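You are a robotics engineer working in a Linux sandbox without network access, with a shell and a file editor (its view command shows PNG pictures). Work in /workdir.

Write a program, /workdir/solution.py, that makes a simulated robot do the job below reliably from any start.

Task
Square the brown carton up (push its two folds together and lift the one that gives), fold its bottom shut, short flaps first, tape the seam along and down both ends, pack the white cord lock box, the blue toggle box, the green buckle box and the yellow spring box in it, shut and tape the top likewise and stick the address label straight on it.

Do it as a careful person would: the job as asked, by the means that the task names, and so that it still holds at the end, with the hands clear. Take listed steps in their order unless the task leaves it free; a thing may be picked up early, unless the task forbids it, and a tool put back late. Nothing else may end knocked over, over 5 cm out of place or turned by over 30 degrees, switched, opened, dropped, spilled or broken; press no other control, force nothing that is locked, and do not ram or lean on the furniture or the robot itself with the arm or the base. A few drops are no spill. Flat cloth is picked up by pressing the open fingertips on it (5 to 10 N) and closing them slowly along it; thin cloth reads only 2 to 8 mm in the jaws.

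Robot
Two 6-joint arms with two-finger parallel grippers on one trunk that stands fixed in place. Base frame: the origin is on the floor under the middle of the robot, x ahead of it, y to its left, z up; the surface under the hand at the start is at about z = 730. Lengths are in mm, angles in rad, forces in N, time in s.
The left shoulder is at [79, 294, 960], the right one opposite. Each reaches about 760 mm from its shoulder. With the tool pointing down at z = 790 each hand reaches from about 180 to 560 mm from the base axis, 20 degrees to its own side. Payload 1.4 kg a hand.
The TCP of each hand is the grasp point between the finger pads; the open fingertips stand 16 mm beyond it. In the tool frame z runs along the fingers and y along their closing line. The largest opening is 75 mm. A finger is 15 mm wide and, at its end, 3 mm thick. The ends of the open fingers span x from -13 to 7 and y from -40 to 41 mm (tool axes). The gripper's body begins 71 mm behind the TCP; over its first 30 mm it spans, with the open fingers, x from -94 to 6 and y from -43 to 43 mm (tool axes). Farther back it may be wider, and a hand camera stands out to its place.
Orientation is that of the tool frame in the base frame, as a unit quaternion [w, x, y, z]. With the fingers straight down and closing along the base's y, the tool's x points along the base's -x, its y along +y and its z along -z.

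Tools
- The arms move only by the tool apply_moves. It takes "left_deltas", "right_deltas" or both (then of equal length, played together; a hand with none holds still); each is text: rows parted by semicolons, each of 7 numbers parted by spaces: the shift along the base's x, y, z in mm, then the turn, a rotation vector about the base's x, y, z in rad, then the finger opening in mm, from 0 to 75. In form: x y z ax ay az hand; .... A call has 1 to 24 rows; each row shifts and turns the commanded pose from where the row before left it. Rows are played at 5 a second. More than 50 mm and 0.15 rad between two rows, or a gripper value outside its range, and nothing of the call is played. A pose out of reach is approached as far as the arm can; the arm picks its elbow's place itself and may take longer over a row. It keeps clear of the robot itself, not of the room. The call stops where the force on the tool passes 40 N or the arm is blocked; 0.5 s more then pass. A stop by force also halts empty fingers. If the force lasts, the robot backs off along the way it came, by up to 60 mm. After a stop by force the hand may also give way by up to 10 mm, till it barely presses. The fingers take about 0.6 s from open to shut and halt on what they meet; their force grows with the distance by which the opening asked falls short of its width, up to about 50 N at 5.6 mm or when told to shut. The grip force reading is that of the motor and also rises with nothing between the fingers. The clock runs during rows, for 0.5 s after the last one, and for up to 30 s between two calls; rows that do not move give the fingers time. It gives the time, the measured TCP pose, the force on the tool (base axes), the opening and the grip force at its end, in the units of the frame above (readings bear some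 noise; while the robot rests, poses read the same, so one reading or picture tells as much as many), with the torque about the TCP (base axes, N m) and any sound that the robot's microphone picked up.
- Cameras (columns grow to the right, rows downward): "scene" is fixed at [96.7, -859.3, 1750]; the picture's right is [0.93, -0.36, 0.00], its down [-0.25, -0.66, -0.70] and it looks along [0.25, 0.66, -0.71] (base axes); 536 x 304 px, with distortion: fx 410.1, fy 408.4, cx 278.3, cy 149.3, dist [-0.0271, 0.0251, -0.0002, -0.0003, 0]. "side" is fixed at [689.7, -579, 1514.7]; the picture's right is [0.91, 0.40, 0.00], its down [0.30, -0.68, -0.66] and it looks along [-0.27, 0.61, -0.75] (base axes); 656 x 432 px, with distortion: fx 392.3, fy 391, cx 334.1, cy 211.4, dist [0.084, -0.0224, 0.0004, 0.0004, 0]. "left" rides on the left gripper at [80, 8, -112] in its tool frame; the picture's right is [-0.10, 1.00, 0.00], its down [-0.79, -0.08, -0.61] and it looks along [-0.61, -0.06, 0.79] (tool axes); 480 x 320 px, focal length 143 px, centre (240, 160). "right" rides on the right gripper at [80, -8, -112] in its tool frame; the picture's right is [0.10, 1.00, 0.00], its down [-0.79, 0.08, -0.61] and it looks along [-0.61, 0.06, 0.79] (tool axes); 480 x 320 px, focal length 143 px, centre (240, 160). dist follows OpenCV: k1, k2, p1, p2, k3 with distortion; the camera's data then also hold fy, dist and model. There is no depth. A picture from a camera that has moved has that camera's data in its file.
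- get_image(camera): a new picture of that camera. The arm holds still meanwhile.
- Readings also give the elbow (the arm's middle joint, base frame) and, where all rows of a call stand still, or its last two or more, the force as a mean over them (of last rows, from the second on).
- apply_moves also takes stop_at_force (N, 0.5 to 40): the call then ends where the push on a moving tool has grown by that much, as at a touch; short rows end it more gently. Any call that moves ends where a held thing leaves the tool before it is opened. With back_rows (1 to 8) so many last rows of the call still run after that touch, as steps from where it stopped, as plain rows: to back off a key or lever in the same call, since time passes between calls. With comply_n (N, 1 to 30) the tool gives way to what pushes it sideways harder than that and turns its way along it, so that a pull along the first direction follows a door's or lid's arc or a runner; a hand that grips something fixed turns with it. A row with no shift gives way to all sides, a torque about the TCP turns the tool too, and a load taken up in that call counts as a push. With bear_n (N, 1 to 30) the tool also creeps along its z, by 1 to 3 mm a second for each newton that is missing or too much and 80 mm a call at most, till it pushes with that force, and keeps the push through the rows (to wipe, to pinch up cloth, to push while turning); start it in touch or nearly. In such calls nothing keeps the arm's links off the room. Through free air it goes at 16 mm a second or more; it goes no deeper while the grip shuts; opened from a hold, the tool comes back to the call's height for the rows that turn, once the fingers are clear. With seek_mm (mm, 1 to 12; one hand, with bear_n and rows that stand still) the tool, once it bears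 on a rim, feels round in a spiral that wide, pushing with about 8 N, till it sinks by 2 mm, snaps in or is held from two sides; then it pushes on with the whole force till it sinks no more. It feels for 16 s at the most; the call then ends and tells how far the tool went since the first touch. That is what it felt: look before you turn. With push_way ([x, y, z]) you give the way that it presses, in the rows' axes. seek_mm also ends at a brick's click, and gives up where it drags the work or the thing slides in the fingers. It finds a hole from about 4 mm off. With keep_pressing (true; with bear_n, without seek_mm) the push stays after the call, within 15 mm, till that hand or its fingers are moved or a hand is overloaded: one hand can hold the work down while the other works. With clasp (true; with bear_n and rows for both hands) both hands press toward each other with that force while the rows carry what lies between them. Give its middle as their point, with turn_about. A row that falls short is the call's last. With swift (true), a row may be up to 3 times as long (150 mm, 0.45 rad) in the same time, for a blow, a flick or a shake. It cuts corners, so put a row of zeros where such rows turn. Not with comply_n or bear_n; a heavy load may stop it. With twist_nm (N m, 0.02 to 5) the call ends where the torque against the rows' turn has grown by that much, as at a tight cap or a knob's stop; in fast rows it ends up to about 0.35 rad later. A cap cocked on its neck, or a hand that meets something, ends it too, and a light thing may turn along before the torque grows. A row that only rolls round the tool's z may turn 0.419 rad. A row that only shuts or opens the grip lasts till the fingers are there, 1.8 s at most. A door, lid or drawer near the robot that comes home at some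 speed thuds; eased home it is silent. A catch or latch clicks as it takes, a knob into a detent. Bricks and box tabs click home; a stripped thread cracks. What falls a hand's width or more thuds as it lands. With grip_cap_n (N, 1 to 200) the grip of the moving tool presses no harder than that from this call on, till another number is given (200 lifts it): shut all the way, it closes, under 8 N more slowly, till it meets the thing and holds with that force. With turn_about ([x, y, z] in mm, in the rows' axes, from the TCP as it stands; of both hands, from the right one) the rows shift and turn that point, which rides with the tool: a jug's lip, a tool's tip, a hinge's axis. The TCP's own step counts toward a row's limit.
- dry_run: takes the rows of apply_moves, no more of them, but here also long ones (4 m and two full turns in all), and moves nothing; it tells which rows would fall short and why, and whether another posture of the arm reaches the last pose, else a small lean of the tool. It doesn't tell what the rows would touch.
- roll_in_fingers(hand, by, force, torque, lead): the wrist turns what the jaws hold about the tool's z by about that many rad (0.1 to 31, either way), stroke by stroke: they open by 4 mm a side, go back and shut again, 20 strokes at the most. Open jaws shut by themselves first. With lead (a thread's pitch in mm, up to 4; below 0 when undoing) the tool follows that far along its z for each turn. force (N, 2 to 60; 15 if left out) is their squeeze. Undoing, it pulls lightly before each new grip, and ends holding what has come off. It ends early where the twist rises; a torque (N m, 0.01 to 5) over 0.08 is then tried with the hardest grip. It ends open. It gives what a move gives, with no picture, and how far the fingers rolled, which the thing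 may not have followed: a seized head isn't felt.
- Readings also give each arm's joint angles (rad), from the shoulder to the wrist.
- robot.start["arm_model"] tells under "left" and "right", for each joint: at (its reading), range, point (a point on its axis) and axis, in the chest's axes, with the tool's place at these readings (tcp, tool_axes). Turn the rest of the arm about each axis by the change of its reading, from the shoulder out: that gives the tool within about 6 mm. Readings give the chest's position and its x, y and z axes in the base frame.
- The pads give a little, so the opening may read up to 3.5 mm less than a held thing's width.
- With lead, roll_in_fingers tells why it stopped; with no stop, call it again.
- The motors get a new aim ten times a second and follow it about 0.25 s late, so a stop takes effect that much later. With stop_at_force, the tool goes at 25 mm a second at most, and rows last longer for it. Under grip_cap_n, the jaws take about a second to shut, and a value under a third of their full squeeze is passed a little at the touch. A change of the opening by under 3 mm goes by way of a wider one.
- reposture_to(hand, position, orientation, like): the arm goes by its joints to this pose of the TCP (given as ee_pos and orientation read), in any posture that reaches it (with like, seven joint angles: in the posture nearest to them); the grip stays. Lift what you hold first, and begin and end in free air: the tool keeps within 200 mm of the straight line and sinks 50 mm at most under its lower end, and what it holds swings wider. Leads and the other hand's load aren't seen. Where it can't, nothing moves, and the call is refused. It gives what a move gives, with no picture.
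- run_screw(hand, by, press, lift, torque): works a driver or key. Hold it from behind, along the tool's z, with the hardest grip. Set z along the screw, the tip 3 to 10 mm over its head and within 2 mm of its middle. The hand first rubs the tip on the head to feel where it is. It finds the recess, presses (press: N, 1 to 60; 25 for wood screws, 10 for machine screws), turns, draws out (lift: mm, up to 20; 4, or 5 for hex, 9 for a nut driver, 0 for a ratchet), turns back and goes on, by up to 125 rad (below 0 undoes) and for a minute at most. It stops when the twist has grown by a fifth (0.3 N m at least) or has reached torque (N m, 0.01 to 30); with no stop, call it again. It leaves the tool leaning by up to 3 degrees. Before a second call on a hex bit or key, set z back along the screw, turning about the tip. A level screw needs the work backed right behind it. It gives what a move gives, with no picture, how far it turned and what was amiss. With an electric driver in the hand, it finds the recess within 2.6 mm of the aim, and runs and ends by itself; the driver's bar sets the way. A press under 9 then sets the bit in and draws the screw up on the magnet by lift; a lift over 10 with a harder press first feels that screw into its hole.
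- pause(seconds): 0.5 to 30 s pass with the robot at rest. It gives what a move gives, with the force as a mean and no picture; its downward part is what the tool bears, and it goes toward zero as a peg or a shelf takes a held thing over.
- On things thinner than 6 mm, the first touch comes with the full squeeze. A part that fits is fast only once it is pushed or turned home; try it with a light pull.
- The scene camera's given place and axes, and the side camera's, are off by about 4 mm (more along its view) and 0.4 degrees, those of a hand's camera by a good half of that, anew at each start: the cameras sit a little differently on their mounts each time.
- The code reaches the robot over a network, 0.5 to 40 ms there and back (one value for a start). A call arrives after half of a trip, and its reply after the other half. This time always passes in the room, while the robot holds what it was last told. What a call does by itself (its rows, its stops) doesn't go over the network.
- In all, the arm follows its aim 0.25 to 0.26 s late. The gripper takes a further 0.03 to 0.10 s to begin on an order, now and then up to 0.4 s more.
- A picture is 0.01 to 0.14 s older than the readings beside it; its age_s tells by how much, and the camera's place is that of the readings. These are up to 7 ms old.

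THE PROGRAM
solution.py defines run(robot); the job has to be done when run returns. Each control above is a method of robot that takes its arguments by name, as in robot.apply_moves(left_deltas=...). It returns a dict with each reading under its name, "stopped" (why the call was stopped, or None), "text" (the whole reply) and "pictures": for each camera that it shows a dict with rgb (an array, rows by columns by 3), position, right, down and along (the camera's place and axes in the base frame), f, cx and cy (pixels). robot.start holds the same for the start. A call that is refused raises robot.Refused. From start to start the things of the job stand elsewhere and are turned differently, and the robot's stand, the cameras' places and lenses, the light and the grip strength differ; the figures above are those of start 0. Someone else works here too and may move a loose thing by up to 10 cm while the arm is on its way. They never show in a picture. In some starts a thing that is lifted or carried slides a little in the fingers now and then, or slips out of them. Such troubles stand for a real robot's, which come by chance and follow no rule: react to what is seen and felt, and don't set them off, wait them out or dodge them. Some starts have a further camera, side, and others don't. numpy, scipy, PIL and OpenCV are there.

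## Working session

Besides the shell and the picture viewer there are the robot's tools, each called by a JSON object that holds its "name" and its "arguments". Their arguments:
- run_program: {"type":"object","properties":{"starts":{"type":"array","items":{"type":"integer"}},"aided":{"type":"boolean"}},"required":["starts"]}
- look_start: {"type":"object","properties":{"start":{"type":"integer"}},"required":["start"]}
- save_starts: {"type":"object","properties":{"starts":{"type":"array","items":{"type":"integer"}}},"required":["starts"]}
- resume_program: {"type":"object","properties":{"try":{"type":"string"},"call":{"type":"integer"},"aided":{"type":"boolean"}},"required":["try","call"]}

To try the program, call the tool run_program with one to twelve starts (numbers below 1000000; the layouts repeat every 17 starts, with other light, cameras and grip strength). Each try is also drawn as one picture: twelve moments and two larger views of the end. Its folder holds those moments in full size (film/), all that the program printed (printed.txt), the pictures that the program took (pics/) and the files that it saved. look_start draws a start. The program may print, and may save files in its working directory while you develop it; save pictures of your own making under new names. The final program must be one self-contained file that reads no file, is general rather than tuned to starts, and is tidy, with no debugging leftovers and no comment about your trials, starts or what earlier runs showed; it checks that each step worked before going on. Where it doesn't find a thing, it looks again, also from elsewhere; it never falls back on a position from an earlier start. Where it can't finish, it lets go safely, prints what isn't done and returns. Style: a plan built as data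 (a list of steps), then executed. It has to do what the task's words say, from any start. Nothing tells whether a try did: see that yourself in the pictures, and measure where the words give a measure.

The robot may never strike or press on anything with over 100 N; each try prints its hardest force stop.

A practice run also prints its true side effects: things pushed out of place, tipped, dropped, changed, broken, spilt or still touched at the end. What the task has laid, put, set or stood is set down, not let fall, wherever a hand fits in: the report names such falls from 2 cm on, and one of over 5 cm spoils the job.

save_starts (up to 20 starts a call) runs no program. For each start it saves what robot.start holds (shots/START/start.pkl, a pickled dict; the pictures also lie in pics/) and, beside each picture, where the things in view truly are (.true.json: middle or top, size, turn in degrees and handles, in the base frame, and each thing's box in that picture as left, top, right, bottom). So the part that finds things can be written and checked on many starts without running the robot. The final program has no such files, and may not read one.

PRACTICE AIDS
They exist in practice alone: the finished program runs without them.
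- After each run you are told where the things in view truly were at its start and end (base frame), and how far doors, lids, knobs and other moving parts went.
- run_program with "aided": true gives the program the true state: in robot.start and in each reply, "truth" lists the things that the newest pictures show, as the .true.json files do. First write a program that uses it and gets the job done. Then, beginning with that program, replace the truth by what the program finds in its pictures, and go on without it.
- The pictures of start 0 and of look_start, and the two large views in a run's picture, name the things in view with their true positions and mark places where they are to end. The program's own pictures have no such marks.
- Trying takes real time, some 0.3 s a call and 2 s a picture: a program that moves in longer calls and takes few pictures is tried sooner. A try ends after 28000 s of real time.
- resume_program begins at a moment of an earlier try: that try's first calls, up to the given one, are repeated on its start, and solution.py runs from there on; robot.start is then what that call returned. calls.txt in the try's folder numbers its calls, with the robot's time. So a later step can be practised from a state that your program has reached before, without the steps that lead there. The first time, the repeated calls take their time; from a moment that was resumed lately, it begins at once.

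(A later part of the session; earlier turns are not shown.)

```bash
cd /workdir && cat src/d_motion.py src/e_vision.py
```

```text
# ---------------------------------------------------------------------------
# Moving the arms
# ---------------------------------------------------------------------------

FAST, STEADY, SLOW = 38, 16, 8              # mm a row
ROOM = 22                                   # clearance on the way
LEVERS = vec(400, 400, 350, 260, 220, 160)  # mm a radian, to weigh the joints


class Mover:
    """The robot together with what it knows of the things around it."""

    def __init__(self, robot):
        self.robot, self.things = robot, {}
        self.arms = {hand: Arm(hand) for hand in HANDS}
        self.ignored = ()                   # things that planning takes as cleared away
        self.random = np.random.default_rng(0)
        self.note(robot.start)
        for hand in HANDS:
            self.restart(hand)

    def note(self, reply):
        self.reply = {key: value for key, value in reply.items() if key != "pictures"}
        for hand, arm in self.arms.items():
            arm.reading = np.delete(np.array(reply[hand + "_joint angles"], float), 2)

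    def opening(self, hand):
        return float(self.reply[hand + "_finger_gap"])

    def read_pose(self, hand):
        pose = shift(*self.reply[hand + "_ee_pos"])
        pose[:3, :3] = Rotation.from_quat(np.roll(self.reply[hand + "_orientation"], -1)).as_matrix()
        return pose

    def restart(self, hand):
        """Go on from where the arm has come to rest."""
        arm = self.arms[hand]
        arm.command, arm.sure, arm.lead = self.read_pose(hand), False, np.zeros(6)
        arm.aim = Aim(None, arm.aim.gap)
        arm.aim = Aim(arm.pose(), arm.aim.gap)

    def anchor(self, hand):
        """Make the robot's commanded pose equal to the one kept here."""
        arm = self.arms[hand]
        quaternion = np.roll(Rotation.from_matrix(arm.command[:3, :3]).as_quat(), 1)
        try:
            self.note(self.robot.reposture_to(hand=hand, position=origin(arm.command).tolist(),
                                              orientation=quaternion.tolist(),
                                              like=list(self.reply[hand + "_joint angles"])))
            arm.sure = not self.reply["stopped"]
        except self.robot.Refused:
            arm.sure = False

    def wait(self, seconds):
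        self.note(self.robot.pause(seconds=seconds))

    def send(self, commands):
        """Play lists of (commanded pose, opening), one list for each hand that moves."""
        rows = {hand: [] for hand in commands}
        for step in zip(*commands.values()):
            changes = {}
            for hand, (pose, gap) in zip(commands, step):
                before, self.arms[hand].command = self.arms[hand].command, pose
                changes[hand] = np.r_[origin(pose) - origin(before),
                                      rotation_vector(pose @ inv(before)), gap]
            parts = int(max(max(norm(c[:3]) / 49, norm(c[3:6]) / 0.148) for c in changes.values())) + 1
            for hand, c in changes.items():
                rows[hand] += [" ".join(f"{v:.6f}" for v in (*c[:6] / parts, c[6]))] * parts
        for first in range(0, max(map(len, rows.values())), 24):
            self.note(self.robot.apply_moves(
                **{hand + "_deltas": "; ".join(rows[hand][first:first + 24]) for hand in rows}))
            if self.reply["stopped"] or "out of reach" in self.reply["text"]:
                for hand in rows:
                    self.restart(hand)
                raise Trouble(f"the arm stopped ({self.reply['stopped'] or 'out of reach'})")

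    def move(self, paths, speed=STEADY, dwell=0):
        """Move the hands in step along straight lines through their lists of aims."""
        commands = {hand: [] for hand in paths}
        for k in range(max(map(len, paths.values()))):
            goals = {hand: self.bearable(hand, aims[min(k, len(aims) - 1)]) for hand, aims in paths.items()}
            rows = max(self.rows_needed(hand, goal, speed) for hand, goal in goals.items())
            for hand, goal in goals.items():
                arm = self.arms[hand]
                start, before = arm.aim, arm.settings(arm.aim)[0]
                at = goal.at if goal.force.any() else start.at
                for share in np.arange(1, rows + 1) / rows:
                    force = start.force + share * (goal.force - start.force)
                    reading, told = arm.settings(Aim(blend(start.pose, goal.pose, share), 0, force, at))
                    arm.lead = np.clip(arm.lead + 2 * (reading - before), -DRAG, DRAG)
                    before = reading
                    commands[hand].append((arm.told(told + arm.lead), goal.gap))
                arm.aim = goal
        self.send({hand: rows + rows[-1:] * dwell for hand, rows in commands.items()})

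    def bearable(self, hand, aim):
        """The aim, with no harder a push than the empty hand can give."""
        arm, way = self.arms[hand], unit(aim.force)
        most = np.inf if arm.held else arm.hardest(aim.pose, way, aim.at)
        return aim._replace(force=way * min(norm(aim.force), most))

    def rows_needed(self, hand, goal, speed):
        start = self.arms[hand].aim
        distance, angle = apart(start.pose, goal.pose)
        return int(max(distance / speed, angle / (2 + speed / 7), norm(goal.force - start.force) / 2.5)) + 1

    def lag(self, hand):
        """From the working point of a hand to where it is meant to be."""
        arm = self.arms[hand]
        return point_of(arm.aim.pose, *arm.aim.at) - point_of(arm.pose(), *arm.aim.at)

    def settle(self, hand, tolerance=1.0):
        """Trim away what friction has left of the way to the aim. Only in free air."""
        arm = self.arms[hand]
        wanted, told = arm.settings(arm.aim)
        for _ in range(3):
            if norm(self.lag(hand)) < tolerance:
                return
            miss = wanted - arm.reading
            back = (miss * arm.lead < 0) & (abs(miss) * LEVERS > tolerance / 2)
            arm.lead = np.where(back, 0.7 * DRAG * np.sign(miss), arm.lead + miss)
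            self.send({hand: [(arm.told(told + arm.lead), arm.aim.gap)] * 2})

    def steer(self, hand, aims, trim=np.zeros(3)):
        """Move a hand that bears on a surface, and keep it on its course. Gives the last trim."""
        for aim in aims:
            self.move({hand: [aim._replace(pose=moved(aim.pose, trim))]}, 6, dwell=1)
            miss, normal = self.lag(hand) - trim, unit(aim.force)
            if norm(miss) > 25:
                raise Trouble(f"the {hand} hand has left its course")
            trim = trim + 0.7 * (miss - normal * (miss @ normal))
            self.peek("steer")
        return trim

    def grip(self, hand, gap):
        self.move({hand: [self.arms[hand].aim._replace(gap=gap)]}, dwell=4)

    def nudge(self, offsets, speed=STEADY):
        """Shift the hands, leaving off any push."""
        self.move({hand: [Aim(moved(self.arms[hand].aim.pose, offset), self.arms[hand].aim.gap)]
                   for hand, offset in offsets.items()}, speed)

    # -- Keeping clear -------------------------------------------------------

    def obstacles(self, skip=()):
        return ROBOT_BODY + [b for name, thing in self.things.items()
                             if name not in skip + self.ignored for b in thing.blocks()]

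    def standing_balls(self, hand):
        arm = self.arms[hand]
        return arm.balls(arm.angles(), self.opening(hand), arm.held)

    def route(self, hand, start, goal, gap):
        """Joint angles from start to goal that keep clear of everything (a lazy road map)."""
        arm, blocks, other = self.arms[hand], self.obstacles(), self.standing_balls(OTHER[hand])

        def room(q):
            balls = arm.balls(q, gap, arm.held)
            to_other = norm(balls[..., None, :3] - other[:, :3], axis=-1) - other[:, 3]
            return balls[..., :3], np.minimum(block_distance(balls[..., :3], blocks),
                                              to_other.min(-1)) - balls[..., 3]

        ends = [room(start), room(goal)]

        def free(q):
            centres, clearance = room(q)
            need = ROOM
            for end_centres, end_clearance in ends:
                need = np.minimum(need, end_clearance - 2 + 0.12 * norm(centres - end_centres, axis=-1))
            return (clearance >= need).all(-1) & (abs(arm.solve(arm.tool(q))[0] - q) < 0.01).all(-1)

        def line(a, b):
            return np.linspace(a, b, int(norm((b - a) * LEVERS) / 15) + 2)

        if free(line(start, goal)).all():
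            return [start, goal]
        for count in (120, 400):
            nodes = self.stepping_stones(hand, start, goal, count)
            nodes = np.vstack([start, goal, nodes[free(nodes)]])
            cost = norm((nodes[:, None] - nodes) * LEVERS, axis=-1)
            cost = cost * (1 + cost / 1000) + 30
            proven = set()
            for _ in range(2 * count):
                before = csgraph.dijkstra(cost, indices=1, return_predecessors=True)[1]
                if before[0] < 0:
                    break
                path = [0]
                while path[-1] != 1:
                    path.append(before[path[-1]])
                for a, b in zip(path, path[1:]):
                    if (a, b) in proven or free(line(nodes[a], nodes[b])).all():
                        proven.add((a, b))
                    else:
                        cost[a, b] = cost[b, a] = 0
                if proven.issuperset(zip(path, path[1:])):
                    return list(nodes[path])
        raise NoWay(f"no free way for the {hand} arm")

    def stepping_stones(self, hand, start, goal, count):
        """Postures near the two ends and above the way between them."""
        arm = self.arms[hand]
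        share = np.clip(self.random.uniform(-0.5, 1.5, (count, 1)), 0, 1)
        size = self.random.uniform(0.1, 1, (count, 1))
        q = start + share * (goal - start) + 0.35 * size ** 2 * self.random.normal(size=(count, 6))
        poses = arm.tool(q) @ shift(z=-self.random.uniform(0, 80, count) * size[:, 0])
        offsets = size * (self.random.normal(size=(count, 3)) * 90 * size + 200 * Z)
        q, spare = arm.solve(moved(poses, offsets))
        return np.clip(q, JOINT_LOW + 0.1, JOINT_HIGH - 0.1)[(spare > -0.6) & (q[:, 2] > 0.7)]

    def travel(self, hand, pose, gap=None):
        """Bring a hand to a pose in free air, round whatever is in the way."""
        arm = self.arms[hand]
        gap = arm.aim.gap if gap is None else gap
        goal, spare = arm.solve(pose)
        if spare < 0:
            raise NoWay(f"the {hand} arm does not reach")
        narrow = min(gap, arm.aim.gap)
        corners = self.route(hand, arm.solve(arm.aim.pose)[0], goal, self.opening(hand) if arm.held else narrow)
        stride = 22 if arm.held else 34
        path = [corners[0]] * 2 * (narrow < arm.aim.gap)
        for a, b in zip(corners, corners[1:]):
            path += list(np.linspace(a, b, int(norm((b - a) * LEVERS) / stride) + 2)[1:])
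        self.move({hand: [Aim(p, narrow) for p in arm.tool(np.array(path))] + [Aim(pose, gap)]}, 50,
                  dwell=2 * (narrow < gap))
        if not arm.sure:
            self.anchor(hand)

    def merit(self, hand, poses, gap, near=(), skip=(), held=None, beside=None, margin=0):
        """How well tool poses (candidates, moments) can be taken up, in mm of room to spare.

        near: for each moment, the things that the fingertips work on; the rest of the hand
        only has to miss those, by the margin. beside: balls of the other arm. Above 0 a candidate will do.
        """
        arm = self.arms[hand]
        q, spare = arm.solve(poses)
        score = np.minimum(120 * (spare.min(-1) - 0.04), 30)
        fit = (score > 0) & (abs(np.diff(q, axis=1)) < 2).all((1, 2))
        score[~fit] -= 100
        if not fit.any():
            return score
        balls = arm.balls(q[fit], gap, held)[..., 1:, :]
        room = (block_distance(balls[..., :3], self.obstacles(skip)) - balls[..., 3]).min((1, 2)) - 4
        if beside is not None:
            room = np.minimum(room, ball_distance(balls, beside).min(-1) - 2)
        body = balls[..., :BODY_BALLS - 1, :]
        for k, things in enumerate(near):
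            blocks = [b for thing in things for b in thing.blocks()]
            gaps = block_distance(body[:, k, :, :3], blocks) - body[:, k, :, 3]
            room = np.minimum(room, np.interp(gaps.min(-1) - margin, (-12, -2, 6), (-80, 19, 30)))
        score[fit] = np.minimum(score[fit], room)
        return score


# ---------------------------------------------------------------------------
# Finding things in pictures
# ---------------------------------------------------------------------------

CELL, MAP_CORNER, MAP_SIZE = 6, vec(-400, -1020), (310, 340)    # the map that is searched
COLOUR_WEIGHTS = vec(1, 1, 0.2)

# Edge points of a patch that were found in a picture: their numbers, the planes through the
# camera on which they must lie, the size of a pixel there, and how many should have shown.
Match = collections.namedtuple("Match", "index planes pixel expected")

# A fitted thing, its edge points that were found and missed, and the doubt (mm) on its place.
Sighting = collections.namedtuple("Sighting", "thing found missed doubt")


def sample(image, pixels, how=cv2.INTER_NEAREST):
    """Values of an image at an array (m, n, 2) of pixels."""
    return cv2.remap(image, pixels.astype(np.float32), None, how, borderMode=cv2.BORDER_REPLICATE)


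class Camera:
    """A fixed camera, or one that rides on an arm."""

    def __init__(self, given, arm=None):
        self.given = self.mount = given     # its pose as the robot gives it and as it truly is
        self.arm = arm
        self.balance = vec(0, -0.03, 4.8)   # the colour cast and the table's brightness


class View:
    """A picture with its pixels sorted by colour, and the robot's bulk that hides things in it."""

    def __init__(self, picture, camera, balls):
        self.lens, self.camera = picture, camera
        self.angles = camera.arm and camera.arm.angles() - camera.arm.offset
        self.rgb = cv2.GaussianBlur(np.ascontiguousarray(picture["rgb"], np.uint8), (0, 0), 0.7)
        self.size = vec(*self.rgb.shape[1::-1])
        self.focal, self.centre = vec(picture["f"], picture.get("fy", picture["f"])), vec(picture["cx"], picture["cy"])
        self.place()
        self.screen = self.robot_depth(balls)
        self.colours = self.sort_colours()

    def place(self):
        """Where the picture was taken from, by the present calibration."""
        arm = self.camera.arm
        self.pose = arm.tool(self.angles + arm.offset) @ self.camera.mount if arm else self.camera.mount
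        return self.pose

    def robot_depth(self, balls):
        """How far one sees before the robot is in the way, for every fourth pixel."""
        row, column = np.mgrid[:self.size[1]:4, :self.size[0]:4]
        flat = (np.c_[column.ravel(), row.ravel()] - self.centre) / self.focal
        rays, eye = unit(np.c_[flat, np.ones(len(flat))]) @ self.pose[:3, :3].T, origin(self.pose)
        depth = free_length(eye, rays, ROBOT_BODY)
        for centre, radius in zip(balls[:, :3] - eye, balls[:, 3]):
            along, radius = rays @ centre, radius + 1 + norm(centre) / 100
            if norm(centre) > 2 * radius:
                hit = along > np.sqrt(centre @ centre - radius ** 2)
                depth[hit] = np.minimum(depth[hit], along[hit] - radius)
        return cv2.erode(depth.reshape(row.shape).astype(np.float32), np.ones((3, 3)))

    def cast(self, tint):
        """The colour of the light all over the picture. The table serves as the grey card."""
        pixels, seen = self.locate(np.transpose(combinations(range(150, 850, 15), range(-600, 600, 15), (TABLE,))))
        if seen.sum() < 100:
            return self.camera.balance
        casts = sample(tint, pixels[None, seen])[0] - vec(*PALETTE["table"][:2], 0)
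        blueness = (casts - self.camera.balance) @ vec(-1, 1, 0)
        table = blueness > np.clip(np.percentile(blueness, 90) - 0.17, -0.24, -0.08)
        if table.sum() < 100:
            return self.camera.balance
        self.camera.balance = usual = np.median(casts[table], 0)
        nodes = (np.transpose(combinations(range(8), range(12)))[:, ::-1] + 0.5) / (12, 8) * self.size
        weights = np.exp(-(norm(nodes[:, None] - pixels[seen][table], axis=-1) / 70) ** 2)
        local = weights @ (casts[table] - usual) / (weights.sum(1, keepdims=True) + 3) * vec(1, 1, 0.5)
        return usual + cv2.resize(local.reshape(8, 12, 3), tint.shape[1::-1])

    def sort_colours(self):
        """The nearest colour of the palette for each pixel."""
        red, green, blue = np.moveaxis(np.log(self.rgb + np.float32(4)), -1, 0)
        tint = np.stack([red - green, blue - green, green], -1)
        known = np.array(list(PALETTE.values())) * COLOUR_WEIGHTS
        likeness = ((tint - self.cast(tint)) * COLOUR_WEIGHTS).reshape(-1, 3) @ known.T - (known ** 2).sum(1) / 2
        return likeness.argmax(1).astype(np.uint8).reshape(green.shape)

    def project(self, points):
        local = (points - origin(self.pose)) @ self.pose[:3, :3]
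        flat = np.clip(local[..., :2] / np.maximum(local[..., 2:], 1e-3), -5, 5)
        if "dist" in self.lens:
            squared = np.minimum((flat ** 2).sum(-1, keepdims=True), 1.2)
            flat = flat * (1 + squared * (self.lens["dist"][0] + squared * self.lens["dist"][1]))
        return flat * self.focal + self.centre

    def locate(self, points, screens=()):
        """The pixels of some points, and which of them can be seen."""
        pixels, eye = self.project(points), origin(self.pose)
        seen = ((pixels > 3) & (pixels < self.size - 4)).all(1)
        column, row = (pixels[seen].T / 4).round().astype(int)
        distance = norm(points[seen] - eye, axis=1)
        seen[seen] = (self.screen[row, column] > distance + 10) \
            & (free_length(eye, unit(points[seen] - eye), screens) > distance - 3)
        return pixels, seen

    def shows(self, colours, pixels):
        return np.isin(list(PALETTE), colours)[sample(self.colours, pixels)]

    def match(self, colours, blocks, screens, reach):
        """Look across the outline of some cuboids for where their colours end."""
        pairs, eye = edge_points(blocks), origin(self.pose)
        index = np.flatnonzero(self.locate(pairs[:, 0], screens)[1])
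        points, tangents = pairs[index, 0], pairs[index, 1] - pairs[index, 0]
        across = unit(np.cross(points - eye, tangents))

        def clear(offset):
            return np.isinf(free_length(eye, unit(points + offset * across - eye), blocks))

        across = across * np.where(clear(0.2) & clear(5), 1, -1)[:, None]
        rim = clear(0.2) & clear(5) & ~clear(-7)
        index, points, tangents, across = index[rim], points[rim], tangents[rim], across[rim]
        if not len(index):
            return Match(index, points, points[:, 0], 0)
        here = self.project(points)
        along, out = unit(self.project(points + tangents) - here), self.project(points + across) - here
        pixel = 1 / np.maximum(abs(along[:, 0] * out[:, 1] - along[:, 1] * out[:, 0]), 0.02)
        steps = np.arange(-reach - 3, reach + 4)
        pixels = self.project(points[:, None] + (pixel[:, None] * steps)[..., None] * across[:, None])
        inside, rgb = self.shows(colours, pixels) * 1.0, sample(self.rgb, pixels, cv2.INTER_LINEAR) * 1.0
        rgb -= 0.7 * rgb.mean(-1, keepdims=True)
        slope = norm(rgb[:, 2:] - rgb[:, :-2], axis=-1)
        ending = (inside[:, :-6] + inside[:, 1:-5]) * (2 - inside[:, 5:-1] - inside[:, 6:]) / 4
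        score = ending * slope[:, 2:-2] / (1 + (steps[3:-3] / reach) ** 2)
        rows, best = np.arange(len(index)), score.argmax(1)
        before, peak, after = (slope[rows, best + k] for k in (1, 2, 3))
        offset = best - reach + np.clip((after - before) / np.maximum(4 * peak - 2 * before - 2 * after, 1), -1, 1)
        planes = unit(np.cross(points + (offset * pixel)[:, None] * across - eye, tangents))
        planes *= np.sign((planes * across).sum(1))[:, None]
        found = score[rows, best] > 2
        return Match(index[found], planes[found] @ self.pose[:3, :3], pixel[found], len(index))


def fit(views, build, spread, screens=(), reaches=(12, 7, 4, 3), start=()):
    """Adjust some values till the things built from them fit their outlines in the pictures.

    spread tells how far each value may be from 0; reaches, how many pixels are searched in each round.
    """
    free = np.flatnonzero(spread)
    scale, values = np.diag(spread)[free], np.pad(start, (0, len(spread) - len(start)))[free] / spread[free]

    def outlines(values):
        things = build(values @ scale)
        return things, [(k, *patch) for k, thing in enumerate(things) for patch in thing.looks()]

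    def misses(values):
        edges = [edge_points(blocks)[:, 0] for _, _, blocks in outlines(values)[1]]
        gaps = []
        for view, row in zip(views, matches):
            points = carry(inv(view.place()), np.vstack([e[m.index] for e, m in zip(edges, row)]))
            gaps.append((points * np.vstack([m.planes for m in row])).sum(1))
        return np.concatenate(gaps) / noise

    for reach in reaches:
        things, patches = outlines(values)
        for view in views:
            view.place()
        others = [[b for j, _, blocks in patches if j != k for b in blocks[::3]] for k in range(len(things))]
        matches = [[view.match(colours, blocks, [*screens, *others[k]], reach) for k, colours, blocks in patches]
                   for view in views]
        listed = [(patch[0], m) for row in matches for patch, m in zip(patches, row)]
        noise = np.hypot(np.concatenate([m.pixel for _, m in listed]) * max(reach / 4, 0.7), 1.2)
        worth = np.concatenate([np.full(len(m.index), 1 / (1 + len(m.index) / 30)) for _, m in listed])
        miss = misses(values)
        slopes = np.stack([(misses(values + step) - miss) / 0.01 for step in 0.01 * np.eye(len(free))], 1)
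        change = np.zeros(len(free))
        for _ in range(5):
            weighted = slopes.T * worth / (1 + (miss + slopes @ change) ** 2)
            knowledge = weighted @ slopes + np.eye(len(free))
            change = -np.linalg.solve(knowledge, weighted @ miss + values)
        values = values + change
    things, close = build(values @ scale), abs(misses(values)) < 2
    owner = np.concatenate([np.full(len(m.index), k) for k, m in listed])
    doubt = norm((np.sqrt(np.diag(inv(knowledge))) @ scale)[:6] * vec(1, 1, 1, 60, 60, 60))
    found = [int(close[owner == k].sum()) for k in range(len(things))]
    return [Sighting(thing, found[k], sum(m.expected for j, m in listed if j == k) - found[k], doubt)
            for k, thing in enumerate(things)]


class Chart:
    """Maps of level planes that tell where the pictures agree on a colour."""

    def __init__(self, views):
        self.views, self.planes = views, {}
        self.cells = MAP_CORNER + CELL * np.transpose(combinations(*map(range, MAP_SIZE)))

    def agreement(self, colours, z):
        if z not in self.planes:
            votes = np.zeros((len(PALETTE), len(self.cells)), np.int8)
            for view in self.views:
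                pixels, seen = view.locate(np.c_[self.cells, np.full(len(self.cells), z)])
                column, row = pixels[seen].T.round().astype(int)
                votes[view.colours[row, column], np.flatnonzero(seen)] += 1
            self.planes[z] = votes
        votes = self.planes[z]
        total = votes.sum(0, np.float32)
        return (2 * votes[np.isin(list(PALETTE), colours)].sum(0, np.float32) - total) / (total + 0.5)

    def search(self, thing, turns, allowed, count=3):
        """The likeliest places of a thing, turned by one of some angles, in the allowed cells."""
        middle, agreement = origin(thing.pose) * vec(1, 1, 0), functools.lru_cache(None)(self.agreement)
        cells = np.transpose(np.unravel_index(np.flatnonzero(allowed), MAP_SIZE))
        scores = np.zeros((len(turns), len(cells)), np.float32)
        for colours, points in thing.marks():
            offsets = (carry(turn("z", np.array(turns)), points - middle)[..., :2] / CELL).round().astype(int)
            for k, height in enumerate(points[:, 2] - TABLE):
                plane = agreement(colours, TABLE + round(height / 19) * 19)
                scores += plane.take(cells @ (MAP_SIZE[1], 1) + (offsets[:, k] @ (MAP_SIZE[1], 1))[:, None],
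                                     mode="wrap") / len(points)
        places = MAP_CORNER + CELL * cells
        for _ in range(count):
            k, cell = np.unravel_index(scores.argmax(), scores.shape)
            yield thing.at(spot(*places[cell], 0, turns[k]) @ moved(thing.pose, -middle))
            scores[np.ix_(abs(wrap(np.subtract(turns, turns[k]))) < 25, norm(places - places[cell], axis=1) < 40)] = -9
```

```bash
cd /workdir && cat src/f_holds.py src/g_sight.py
```

```text
# ---------------------------------------------------------------------------
# Choosing hand poses. Nothing moves here, so work places can be tried out in thought.
# ---------------------------------------------------------------------------

Choice = collections.namedtuple("Choice", "merit poses hand gap")

AT_TIP = shift(3, 0, -TIP)                  # puts the middle of the fingertips at a frame's origin
OWN_END = {"left": 0, "right": 2}           # the short side of the carton that a hand works at
SHORT_FOLD = (-20, 0, 30, 60, 95, 125, 145, 160)
ON_STACK = 95                               # a short flap lies on the boxes
LONG_FOLD = (-14, 0, 15, 30, 45, 60, 75, 90)
NEAR, FAR = LONG_SIDES
AMPLE = 18                                  # merit that needs no bettering
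LAG = 0.25
OVERHANG = 5                                # of a corner beyond the table's edge
GUN_GRIP = shift(-54, -17, -4) @ pointing(0, 0)
HALF_TURN = turn("z", 180)
TAPING_GRIP = GUN_GRIP @ HALF_TURN
HOVER = shift(z=-60)                        # from a grip back to where the hand waits
BOX_GAP, GUN_GAP, LABEL_GAP = 60, 60, 40    # openings beside these things

# Angle of the short walls and push between the folds, as the flat carton opens.
OPENING = ((0, 7), (6, 10), (6, 16), (6, 22), (7, 28), (17, 20), (30, 11), (45, 7), (60, 5), (74, 4))
STOP_GAP = 7                                # the left fingers stand this far from their fold
OVERBEND = (100, 115, 128, 140)

# Along the seam and layer of each box. They are stacked under the right short flap, which
# can then be held down on them, and leave the left one room to be creased right in.
SLOTS = ((-50, 0), (15, 0), (-58, 1), (2, 1))
LABEL_ASIDE = 32                            # from the seam to the label's middle
LABEL_THIRD = 38

# The roller's way: along the seam, above the top, and how far the gun's head swings back.
REACH = END + ROLLER_RADIUS
STROKE = {"before": (-REACH - 25, -52, -3), "start": (-REACH, -52, -3), "rise": (-REACH, -8, 0),
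          "on": (-HALF_LENGTH + 8, ROLLER_RADIUS, 0), "tacked": (-35, ROLLER_RADIUS, 0),
          "off": (HALF_LENGTH - 12, ROLLER_RADIUS, -10), "cut": (REACH + 1, -6, -24)}


def touching(poses, normal):
    """Poses whose fingertips' middle is on a surface, moved so that they just touch it."""
    corners = (TIP_CORNERS - TIP_CORNERS.mean(0)) @ np.swapaxes(poses[..., :3, :3], -1, -2)
    return moved(poses, -(corners * normal[..., None, :]).sum(-1).min(-1)[..., None] * normal)


def first_touch(poses, plate, height):
    """The point of the shut fingers that lies deepest in a plate, which faces x and ends at some z."""
    points = carry(inv(plate) @ poses, SHUT_FINGERS)
    deepest = np.where(points[..., 2] < height, points[..., 0], np.inf).argmin(-1)
    return np.take_along_axis(points, deepest[..., None, None], -2)[..., 0, :]


def gun_on(carton, along, above, swing):
    """Pose of the gun with its roller at a place of the stroke."""
    return (carton.pose @ shift(along, 0, TOP + above) @ turn("y", 90 + swing) @ turn("x", -90)
            @ shift(*-ROLLER))


def tumble_between(carton, goal):
    """The quarter turn about its length, if any, that takes a carton to a goal."""
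    return wrap(90 * round(azimuth(carton.pose[2, 1:3]) / 90 - azimuth(goal.pose[2, 1:3]) / 90))


def carton_way(carton, goal):
    """The carton at moments of its way to a goal."""
    tumble = tumble_between(carton, goal)
    level = goal.pose @ turn("x", -tumble)
    way = [carton.at(blend(carton.pose, level, share) @ turn("x", share * tumble))
           for share in np.linspace(0, 1, 5)]
    return [carton] + [rested(moment, 16 if tumble else 5) for moment in way] + [rested(goal)]


def clasped_walls(hand, way):
    """The wall that faces a hand, at each moment of the carton's way."""
    side = max(range(4), key=lambda side: -SIGN[hand] * way[len(way) // 2].wall(side)[1, 0])
    return np.array([moment.wall(side) for moment in way])


def sliding_way(thing, goal):
    return [thing.at(blend(thing.pose, goal.pose, share)) for share in np.linspace(0, 1, 4)]


def bed_of(carton):
    """Frame on the table under the left fold of the lying carton, x along it."""
    return spot(*point_of(carton.wall(3), y=HALF_LENGTH)[:2], TABLE, yaw_of(carton.pose))


def right_fold(angle):
    """The fold that gives, in the frame of bed_of."""
    radius = 2 * HALF_WIDTH + 5 * sin(angle)
    return shift(-2 * HALF_LENGTH - CARD * sin(angle) - radius * cos(angle), 0, radius * sin(angle) + CARD)


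def box_grips(offsets, leans, tilts):
    """Tool poses in a box's frame, across its width, and how awkward each is."""
    end, offset, lean, tilt = combinations((0, 180), offsets, leans, tilts)
    grips = (turn("z", end) @ shift(offset, 0, 3) @ turn("x", tilt) @ pointing(180, lean)
             @ shift(z=abs(lean) / 5) @ AT_TIP)
    return grips, abs(lean) / 6 + abs(tilt)


def gun_grips():
    """Tool poses in the gun's frame, across its handle, and how awkward each is."""
    end, lean = combinations((0, 180), (-10, 0, 10, 20))
    return GUN_GRIP @ turn("y", -lean) @ turn("z", end), abs(lean) / 3


class Planner(Mover):
    def choose(self, hand, poses, gap, cost=0, **conditions):
        merit = self.merit(hand, poses, gap, **conditions)
        best = np.argmax(merit - cost - 50 * (merit <= 0))
        return Choice(merit[best], poses[best], hand, gap)

    def on_carton(self, hand, poses, gap, cost, states, **conditions):
        """The best of poses that touch the carton, which is in given states meanwhile."""
        return self.choose(hand, poses, gap, cost, near=[[state] for state in states],
                           skip=("carton",), **conditions)

    def pick_poses(self, hand, name, grips, gap, cost=0, places=None):
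        """A hand over and at a thing, with the same grip at each of some places."""
        places = places or [self.things[name]]
        poses = [place.pose @ grips @ back for place in places for back in (HOVER, np.eye(4))]
        return self.choose(hand, np.stack(poses, 1), gap, cost, skip=(name, "table"),
                           near=[[self.things["table"]]] * len(poses), margin=6)

    def drag_poses(self, hand, name, way, along, height):
        """A fingertip that bears on a thing all along its way over the table."""
        direction, lean = combinations(range(-90, 91, 15), (10, 25, 40, 50))
        tips = np.array([[*point_of(moment.pose, along)[:2], TABLE + height] for moment in way])
        tips = np.vstack([tips[0] + 40 * Z, tips, tips[-1] + 40 * Z])
        poses = touching(shift(*tips.T) @ pointing(direction, lean)[:, None] @ AT_TIP, Z)
        return self.choose(hand, poses, 0, lean / 5, skip=(name, "table"),
                           near=[[moment, self.things["table"]] for moment in way[:1] + way])

    def at_folds(self, hand, carton, angles, tools, gap, above=0):
        """The best forward lean for tool poses given in the frame of bed_of."""
        forward, carton = np.arange(0, 31, 10.0), carton.at(carton.pose @ shift(STOP_GAP))
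        poses = np.stack([bed_of(carton) @ shift(*origin(place)) @ turn("x", -forward) @ tool
                          for place, tool in tools], 1)
        lowest = carry(poses, TIP_CORNERS)[..., 2].min(-1)
        poses = moved(poses, np.maximum(TABLE + above - lowest, 0)[..., None] * Z)
        return self.choose(hand, poses, gap, forward / 1.5, skip=("carton", "table"),
                           near=[[carton.opened(max(angle, 2)), self.things["table"]] for angle in angles])

    def stop_poses(self, carton, angles):
        """The left fingers over and on the table beside the left fold, as the walls rise."""
        stations = [(45, angles[0])] + [(0, angle) for angle in angles]
        tools = [(shift(2.5, 0, z), pointing(0, -max(31, angle - 52), 90) @ AT_TIP) for z, angle in stations]
        return self.at_folds("left", carton, [angle for _, angle in stations], tools, 0)

    def lift_poses(self, carton):
        """The shut right fingers over, before and against the right fold, as it rises.

        They lean over the carton: it opens only if they bear on the upper edge of the fold.
        """
        angles = [angle for angle, _ in OPENING]
        tools = [(right_fold(angle), pointing(0, -10 - angle / 18, 90)
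                  @ shift(0, -3, np.interp(angle, (0, 10, 60), (0, 5, 20))) @ AT_TIP) for angle in angles]
        before = [(moved(tools[0][0], (-22, 0, z)), tools[0][1]) for z in (45, 0)]
        return self.at_folds("right", carton, [0, 0] + angles, before + tools, 0, above=1)

    def hook_poses(self, carton, angles):
        """The open right fingers over, before and astride the right fold."""
        def hook(depth):
            return pointing(0, 22, 90) @ shift(0, OPEN / 2, depth) @ AT_TIP

        tools = ([(moved(right_fold(angles[0]), (-30, 0, z)), hook(20)) for z in (45, 0)]
                 + [(right_fold(angle), hook(22)) for angle in angles]
                 + [(right_fold(angle), hook(28)) for angle in OVERBEND])
        return self.at_folds("right", carton, [angles[0]] * 2 + [*angles, *OVERBEND], tools, OPEN)

    def squaring_poses(self, carton):
        yield self.lift_poses(carton)
        yield self.stop_poses(carton, (0, OVERBEND[0]))
        yield self.hook_poses(carton, (22, 60))

    def packing_poses(self, carton, number, box=None):
        """The left hand over and at a box, if one is given, and on its way down into the carton."""
        along, layer = SLOTS[number]
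        grips, cost = box_grips((14, 26), (0, 8, 16), (0,))
        k, tilt, pitch, across = combinations(range(len(grips)), (0, 6, 12), (10, 25), (0, 10))
        grips, cost = grips[k.astype(int)], cost[k.astype(int)] + tilt / 4 + across / 10
        height = -SHORT_HINGE + CARD / 2 + (2 * layer + 1) * BOX_HALF[2]
        drop = np.maximum(4 + BOX_HALF[1] * sin(tilt), 0 if layer else 11)
        slot = carton.pose @ shift(along, across, height + drop) @ turn("z", 90)
        rise = LONG_HINGE + FLAP + 45 - height
        poses = [moved(slot, share * rise * Z) @ turn("x", tilt) @ turn("y", share ** 2 * pitch) @ grips
                 for share in (1, 0.7, 0.35, 0)]
        poses = [pose @ inv(grips) @ turn("z", 180 * (grips[:, 0, 0] < 0)) @ grips for pose in poses]
        near = [[carton]] * len(poses)
        if box:
            poses = [box.pose @ grips @ HOVER, box.pose @ grips] + poses
            near = [[self.things["table"], carton]] * 2 + near
        return self.choose("left", np.stack(poses, 1), BOX_GAP + 4, cost, near=near, margin=3,
                           skip=("carton", "table", *BOXES[:number + 1]))

    def label_poses(self, carton):
        """One hand at the feeder and on the carton with the label; the other pressing it on."""
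        label, options = self.things["label"], []
        veer, lean, roll, facing, side = combinations((-30, -15, 0, 15, 30), (62, 68), (90, -90),
                                                      (0, 180), (1, -1))
        grips = shift(-LABEL_THIRD - 1) @ pointing(veer, lean, roll) @ AT_TIP
        goals = carton.pose @ shift(0, side * LABEL_ASIDE, TOP + 3) @ turn("z", facing)
        poses = [label.pose @ shift(x, 0, z) @ grips for x, z in ((-50, 10), (0, 0), (-25, 55))] \
            + [goals @ shift(x, 0, z) @ grips for x, z in ((15, 75), (0, 0), (-55, 12))]
        for hand in HANDS:
            hold = self.choose(hand, np.stack(poses, 1), 12, abs(veer) / 2 + (68 - lean) / 2 - side - roll / 90,
                               near=[[self.things["feeder"]]] * 3 + [[carton]] * 3,
                               skip=("carton", "label", "feeder"))
            goal = inv(carton.pose) @ hold.poses[4] @ inv(hold.poses[1]) @ label.pose
            options.append((hold, self.press_poses(OTHER[hand], carton, [point_of(goal, 5)[:2]],
                                                   beside=self.sweep(hand, hold.poses[4], 12))))
        return max(options, key=lambda option: min(choice.merit for choice in option))

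    def clasp_poses(self, hand, way):
        """Shut fingers against a wall: before, all along the carton's way, and after.

        The carton can swivel on the fingertips, so they need to follow only a share of its
        turn. Of a tumble they leave the last part to the table, as the carton is set down.
        """
        tumble, walls = tumble_between(way[0], way[-1]), clasped_walls(hand, way) @ shift(CARD / 2)
        phase, slant, side, behind = combinations(range(0, 360, 10 if tumble else 20), (20, 29, 38, 50), (-1, 1),
                                                  (0,) if tumble else (0, 0.35, 0.7))
        shares = np.r_[0, np.linspace(0, 1, len(way) - 2), 1]
        swivel = -behind[:, None] * wrap(yaw_of(walls) - yaw_of(walls[len(way) // 2]))
        grips = turn("y", -90) @ turn("z", phase) @ turn("x", side * slant) @ AT_TIP
        poses = touching(walls @ turn("x", SIGN[hand] * LAG * tumble * shares) @ turn("z", swivel) @ grips[:, None],
                         walls[:, :3, 0])
        before, after = (moved(poses[:, [k]], 22 * walls[k, :3, 0]) for k in (0, -1))
        return self.on_carton(hand, np.concatenate([before, poses, after], 1), 0,
                              abs(slant - 38) / 4 + 6 * behind, way[:1] + way + way[-1:])

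    def straddle_poses(self, carton, **conditions):
        """Open left fingers above and on the two long flaps, ahead of the gun."""
        lean, swing, roll, along = combinations(range(10, 61, 10), (-25, -12, 0, 12, 25), (0, 180), (45, 70))
        poses = touching(carton.pose @ shift(along, 0, TOP) @ pointing(180 + swing, lean, roll) @ AT_TIP, Z)
        return self.on_carton("left", np.stack([moved(poses, 70 * Z), poses], 1), OPEN,
                              abs(swing) / 3 + abs(lean - 35) / 10,
                              [carton.shut()] * 2, **conditions)

    def stroke_poses(self, carton, gun):
        """The right hand's poses along the stroke, for a gun held as given."""
        poses = np.array([gun_on(carton, *place) for place in STROKE.values()]) @ inv(gun.pose)
        shut = carton.shut()
        return self.on_carton("right", poses[None], 22, 0, [shut] * len(poses), held=gun)

    def sweep(self, hand, poses, gap, held=None):
        """All the balls of an arm at some poses."""
        arm = self.arms[hand]
        return arm.balls(arm.solve(poses)[0], gap, held).reshape(-1, 4)

    def taping_poses(self, carton, gun=make_gun().at(inv(TAPING_GRIP))):
        """The stroke, and the hold on both flaps while it starts."""
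        stroke = self.stroke_poses(carton, gun)
        yield stroke
        yield self.straddle_poses(carton, beside=self.sweep("right", stroke.poses[[1, 4]], 22, gun) + vec(0, 0, 0, 20))

    def push_poses(self, hand, carton, side):
        """Fingers that push a long flap shut from outside.

        Best they lean over its edge: then they bear down from the start and do not tip the carton.
        """
        direction, lean, roll = combinations(range(0, 360, 20), (15, 25, 35, 45, 55), range(0, 360, 30))
        flaps = np.array([carton.flap(side, angle) @ shift(CARD / 2) for angle in LONG_FOLD])
        tips = touching(shift(*point_of(flaps, z=54).T) @ pointing(direction, lean, roll)[:, None] @ AT_TIP,
                        flaps[:, :3, 0])
        touch = first_touch(tips, flaps, FLAP)
        poses = moved(tips, -touch[..., :1] * flaps[:, :3, 0] - touch[:, 1:2, 1:2] / 2 * flaps[0, :3, 1])
        cost = self.awkwardness(hand, carton, direction) + abs(touch[:, 1, 0] + 12) / 2
        return self.on_carton(hand, poses, 0, cost,
                              [carton.folded({side: max(angle, 0)}) for angle in LONG_FOLD])

    def backing_poses(self, hand, carton, side, **conditions):
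        """A fingertip before and against a long wall, just under its crease."""
        direction, lean, roll = combinations(range(0, 360, 20), (15, 25, 35, 45, 55), range(0, 360, 30))
        wall = carton.wall(side) @ shift(CARD / 2, 0, LONG_HINGE - 14)
        tips = shift(*origin(wall)) @ pointing(direction, lean, roll) @ AT_TIP
        offsets = vec(20, 0)[:, None] * X - first_touch(tips, wall, 14)[:, None] * vec(1, 1, 0)
        poses = moved(tips[:, None], offsets @ wall[:3, :3].T)
        return self.on_carton(hand, poses, 0, self.awkwardness(hand, carton, direction),
                              [carton.folding(4 - side)] * 2, **conditions)

    def awkwardness(self, hand, carton, direction):
        """A cost for a hand that does not come from its own end of the carton."""
        return abs(wrap(direction + 180 - yaw_of(carton.wall(OWN_END[hand])))) / 15

    def short_flap_poses(self, hand, carton, most=180):
        """A fingertip that folds a short flap in, with the palm between the long flaps."""
        side, angles = OWN_END[hand], np.minimum(SHORT_FOLD, most)
        first, aside, roll = combinations((25, 35, 45), (-12, -6, 0, 6, 12), (90, -90))
        poses = []
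        for angle in angles:
            lean = first * np.interp(angle, (0, 95, 150), (1, 0.55, 0.04))
            tool = carton.wall(side) @ turn("x", aside) @ pointing(180, lean, roll)
            across = carton.wall(side)[:3, 1]
            centring = np.clip(-(tool[:, :3, :3] @ vec(-40, 0, -85)) @ across, -42, 42)
            tool[:, :3, 3] = point_of(carton.flap(side, angle), 4, 0, 55) + centring[:, None] * across
            poses.append(tool @ AT_TIP)
        states = [carton.folded({side: max(angle, 0) if angle < 130 else np.nan}) for angle in angles]
        return self.on_carton(hand, np.stack(poses, 1), 0, abs(aside) / 3 + (45 - first) / 5, states)

    def press_poses(self, hand, carton, places, height=TOP, **conditions):
        """A fingertip above and on the top, at one of some places (along, across)."""
        direction, lean, roll, k = combinations(range(0, 360, 30), (10, 25, 40, 52), range(0, 360, 45),
                                                range(len(places)))
        along, across = np.array(places, float)[k.astype(int)].T
        poses = touching(carton.pose @ shift(along, across, height) @ pointing(direction, lean, roll) @ AT_TIP, Z)
        cost = k + np.maximum(20 - self.arms[hand].hardest(poses, -Z), 0)
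        return self.on_carton(hand, np.stack([moved(poses, 50 * Z), poses], 1), 0, cost,
                              [carton] * 2, **conditions)

    def long_flap_poses(self, carton, side, packed=False):
        """The hand that pushes a long flap shut, its poses, and those of the other hand.

        The other hand backs the opposite wall or, on the boxes, holds the short flap down.
        """
        options = []
        for hand in ("left",) if packed else ("right", "left")[::int(sin(90 * side))]:
            push = self.push_poses(hand, carton, side)
            beside = self.sweep(hand, push.poses[[1, -1]], 0)
            if packed:
                hold = self.press_poses("right", carton.folded({2: ON_STACK}).folding(side),
                                        [(-62, -across * sin(90 * side)) for across in (26, 38)],
                                        SHORT_HINGE - 8, beside=beside)
            else:
                hold = self.backing_poses(OTHER[hand], carton, 4 - side, beside=beside)
            options.append((hand, push, hold))
            if min(push.merit, hold.merit) > AMPLE:
                break
        return max(options, key=lambda option: min(option[1].merit, option[2].merit))

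    def folding_poses(self, carton, packed):
        """All that shutting the upper flaps takes."""
        yield self.short_flap_poses("left", carton)
        yield self.short_flap_poses("right", carton, ON_STACK if packed else 180)
        yield from self.long_flap_poses(carton.folded({0: 90, 2: 90}), FAR, packed)[1:]
        yield from self.long_flap_poses(carton.folded({0: 90, 2: 90, FAR: 53}), NEAR)[1:]

    def footing(self, thing, skip, room=0):
        """What a thing on the table has to spare (mm) from the edge and, beyond some room, from the others."""
        points = thing.points()
        (table, half), = self.things["table"].blocks()
        feet = carry(inv(table), points[points[:, 2] < points[:, 2].min() + 8])
        inside = (half[:2] - abs(feet[:, :2])).min()
        return min(inside + OVERHANG, block_distance(points, self.obstacles(skip + ("table",))).min() - 8 - room)

    def best_place(self, places, needs, least=0):
        """The first of some places where all needs are amply met, or else the best."""
        best, most = None, least
        for count, place in enumerate(itertools.islice(places, 60 if least else 500)):
            merit = np.inf
            for choice in needs(place):
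                merit = min(merit, choice.merit)
                if merit <= most:
                    break
            if merit > most:
                best, most = place, merit
            if best and most > AMPLE * (1 - count / 70):
                break
        return best

    def free_places(self, name, thing, ideal, yaws, spread=(180, 270), room=0):
        """A thing at free places of the table, those near an ideal (x, y, yaw) first."""
        level = inv(spot(*origin(thing.pose)[:2], 0, yaw_of(thing.pose))) @ rested(thing).pose
        x, y, yaw = combinations(range(-spread[0], spread[0] + 1, 30), range(-spread[1], spread[1] + 1, 45), yaws)
        for k in np.argsort(norm(np.c_[x, 0.6 * y, 3 * (yaw - ideal[2])], axis=1)):
            place = thing.at(spot(ideal[0] + x[k], ideal[1] + y[k], 0, yaw[k]) @ level)
            if self.footing(place, (name,), room) > 0:
                yield place


# ---------------------------------------------------------------------------
# Looking
# ---------------------------------------------------------------------------

# How far an arm may differ from its model: its base, its joints' zeros and its camera's mount.
ARM_SPREAD = np.r_[12, 4, 4, 0.01, 0.02, 0.01, 0.006, 0.012, 0.012, 0.05, 0.05, 0.05, 2.3, 2.3, 2.3, [0.004] * 3]
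SCENE_SPREAD = np.r_[5, 5, 9, [0.008] * 3]
WIDE, CLOSE = (28, 20, 13, 8, 5, 3), (8, 5, 3, 3)


def camera_pose(picture):
    pose = shift(*picture["position"])
    pose[:3, :3] = Rotation.from_matrix(np.c_[picture["right"], picture["down"], picture["along"]]).as_matrix()
    return pose


def weight_of(sighting):
    return sighting.found - 1.5 * sighting.missed


def clear(sighting, share=0.6):
    return sighting.found >= max(8, share * (sighting.found + sighting.missed)) and sighting.doubt < 5


class Watcher(Planner):
    def __init__(self, robot):
        super().__init__(robot)
        given = {name: camera_pose(picture) for name, picture in robot.start["pictures"].items()}
        self.cameras = {hand: Camera(inv(self.read_pose(hand)) @ given[hand], self.arms[hand]) for hand in HANDS}
        self.cameras["scene"] = Camera(given["scene"])
        self.views = {name: self.view_of(name, robot.start["pictures"][name]) for name in self.cameras}

    def note(self, reply):
        super().note(reply)
        self.views = {}                     # the pictures taken since the last move

    def view_of(self, name, picture):
        balls = [arm.balls(arm.angles(), self.opening(hand)) for hand, arm in self.arms.items()]
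        return View(picture, self.cameras[name], np.vstack(balls))

    def view(self, name):
        if name not in self.views:
            self.views[name] = self.view_of(name, self.robot.get_image(camera=name)["pictures"][name])
        return self.views[name]

    def screens(self, skip):
        """Cuboids of the things that may hide others."""
        things = [thing for name, thing in self.things.items() if name not in (*skip, "table", "room")]
        things += [arm.held.at(arm.pose() @ arm.held.pose) for hand, arm in self.arms.items()
                   if arm.held and hand not in skip]
        return [b for thing in things for b in thing.blocks()]

    def track(self, name, thing, views):
        """Fit a thing that is about where it is thought to be."""
        return fit(views, lambda values: [thing.varied(values)], thing.spread(), self.screens((name,)))[0]

    def on_table(self, chart, margin=0):
        """Which cells of a chart lie on the table."""
        if "table" not in self.things:
            return norm(chart.cells - (500, 0), axis=1) < 600
        local = carry(inv(self.things["table"].pose), np.pad(chart.cells, ((0, 0), (0, 1))))
        return (abs(local[:, :2]) < np.subtract(TABLE_HALF, margin)).all(1)

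    def calibrate(self, views, names, reaches):
        """Fit the arms' errors, the cameras' places and some things to the pictures, all at once."""
        things = [self.things[name] for name in names]
        spreads = [ARM_SPREAD, ARM_SPREAD, SCENE_SPREAD] + [thing.spread() for thing in things]

        def build(values):
            parts = np.split(values, np.cumsum([len(spread) for spread in spreads])[:-1])
            self.errors = np.concatenate(parts[:3])
            for camera, errors in zip(self.cameras.values(), parts):
                camera.mount = camera.given @ twist(errors[-6:])
                if camera.arm:
                    camera.arm.base, camera.arm.offset = ARM_BASE[camera.arm.hand] @ twist(errors), errors[6:12]
            return [thing.varied(part) for thing, part in zip(things, parts[3:])]

        sightings = fit(views, build, np.concatenate(spreads), self.screens(names), reaches, self.errors)
        self.things.update((name, sighting.thing) for name, sighting in zip(names, sightings))
        for arm in self.arms.values():
            arm.aim = arm.aim._replace(pose=arm.pose())
        return sightings

    def first_look(self):
        """Find the large things from where the robot starts, so that the arms can move safely."""
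        views, self.errors = [self.view(name) for name in self.cameras], []

        def trial(name, place, before):
            self.things, self.errors = {**before[0], name: place}, before[1]
            self.last = sightings = self.calibrate(views, list(self.things), WIDE[2 * (name != "carton"):])
            return sum(map(weight_of, sightings)), self.things, self.errors

        for name, thing, turns, margin in (("carton", make_flat_carton(), range(0, 180, 6), 0),
                                           ("table", make_table(), range(-72, 73, 4), 0),
                                           ("stand", make_stand(), range(-90, 91, 6), 130)):
            charts = [Chart(views[-1:]), Chart(views)]
            places = [place for chart in charts for place in chart.search(thing, turns, self.on_table(chart, margin), 2)]
            before = self.things, self.errors
            _, self.things, self.errors = max((trial(name, place, before) for place in places), key=lambda t: t[0])
            self.last = self.calibrate(views, list(self.things), CLOSE)
        self.things["room"] = make_room(self.things["table"].pose)
        return views
```

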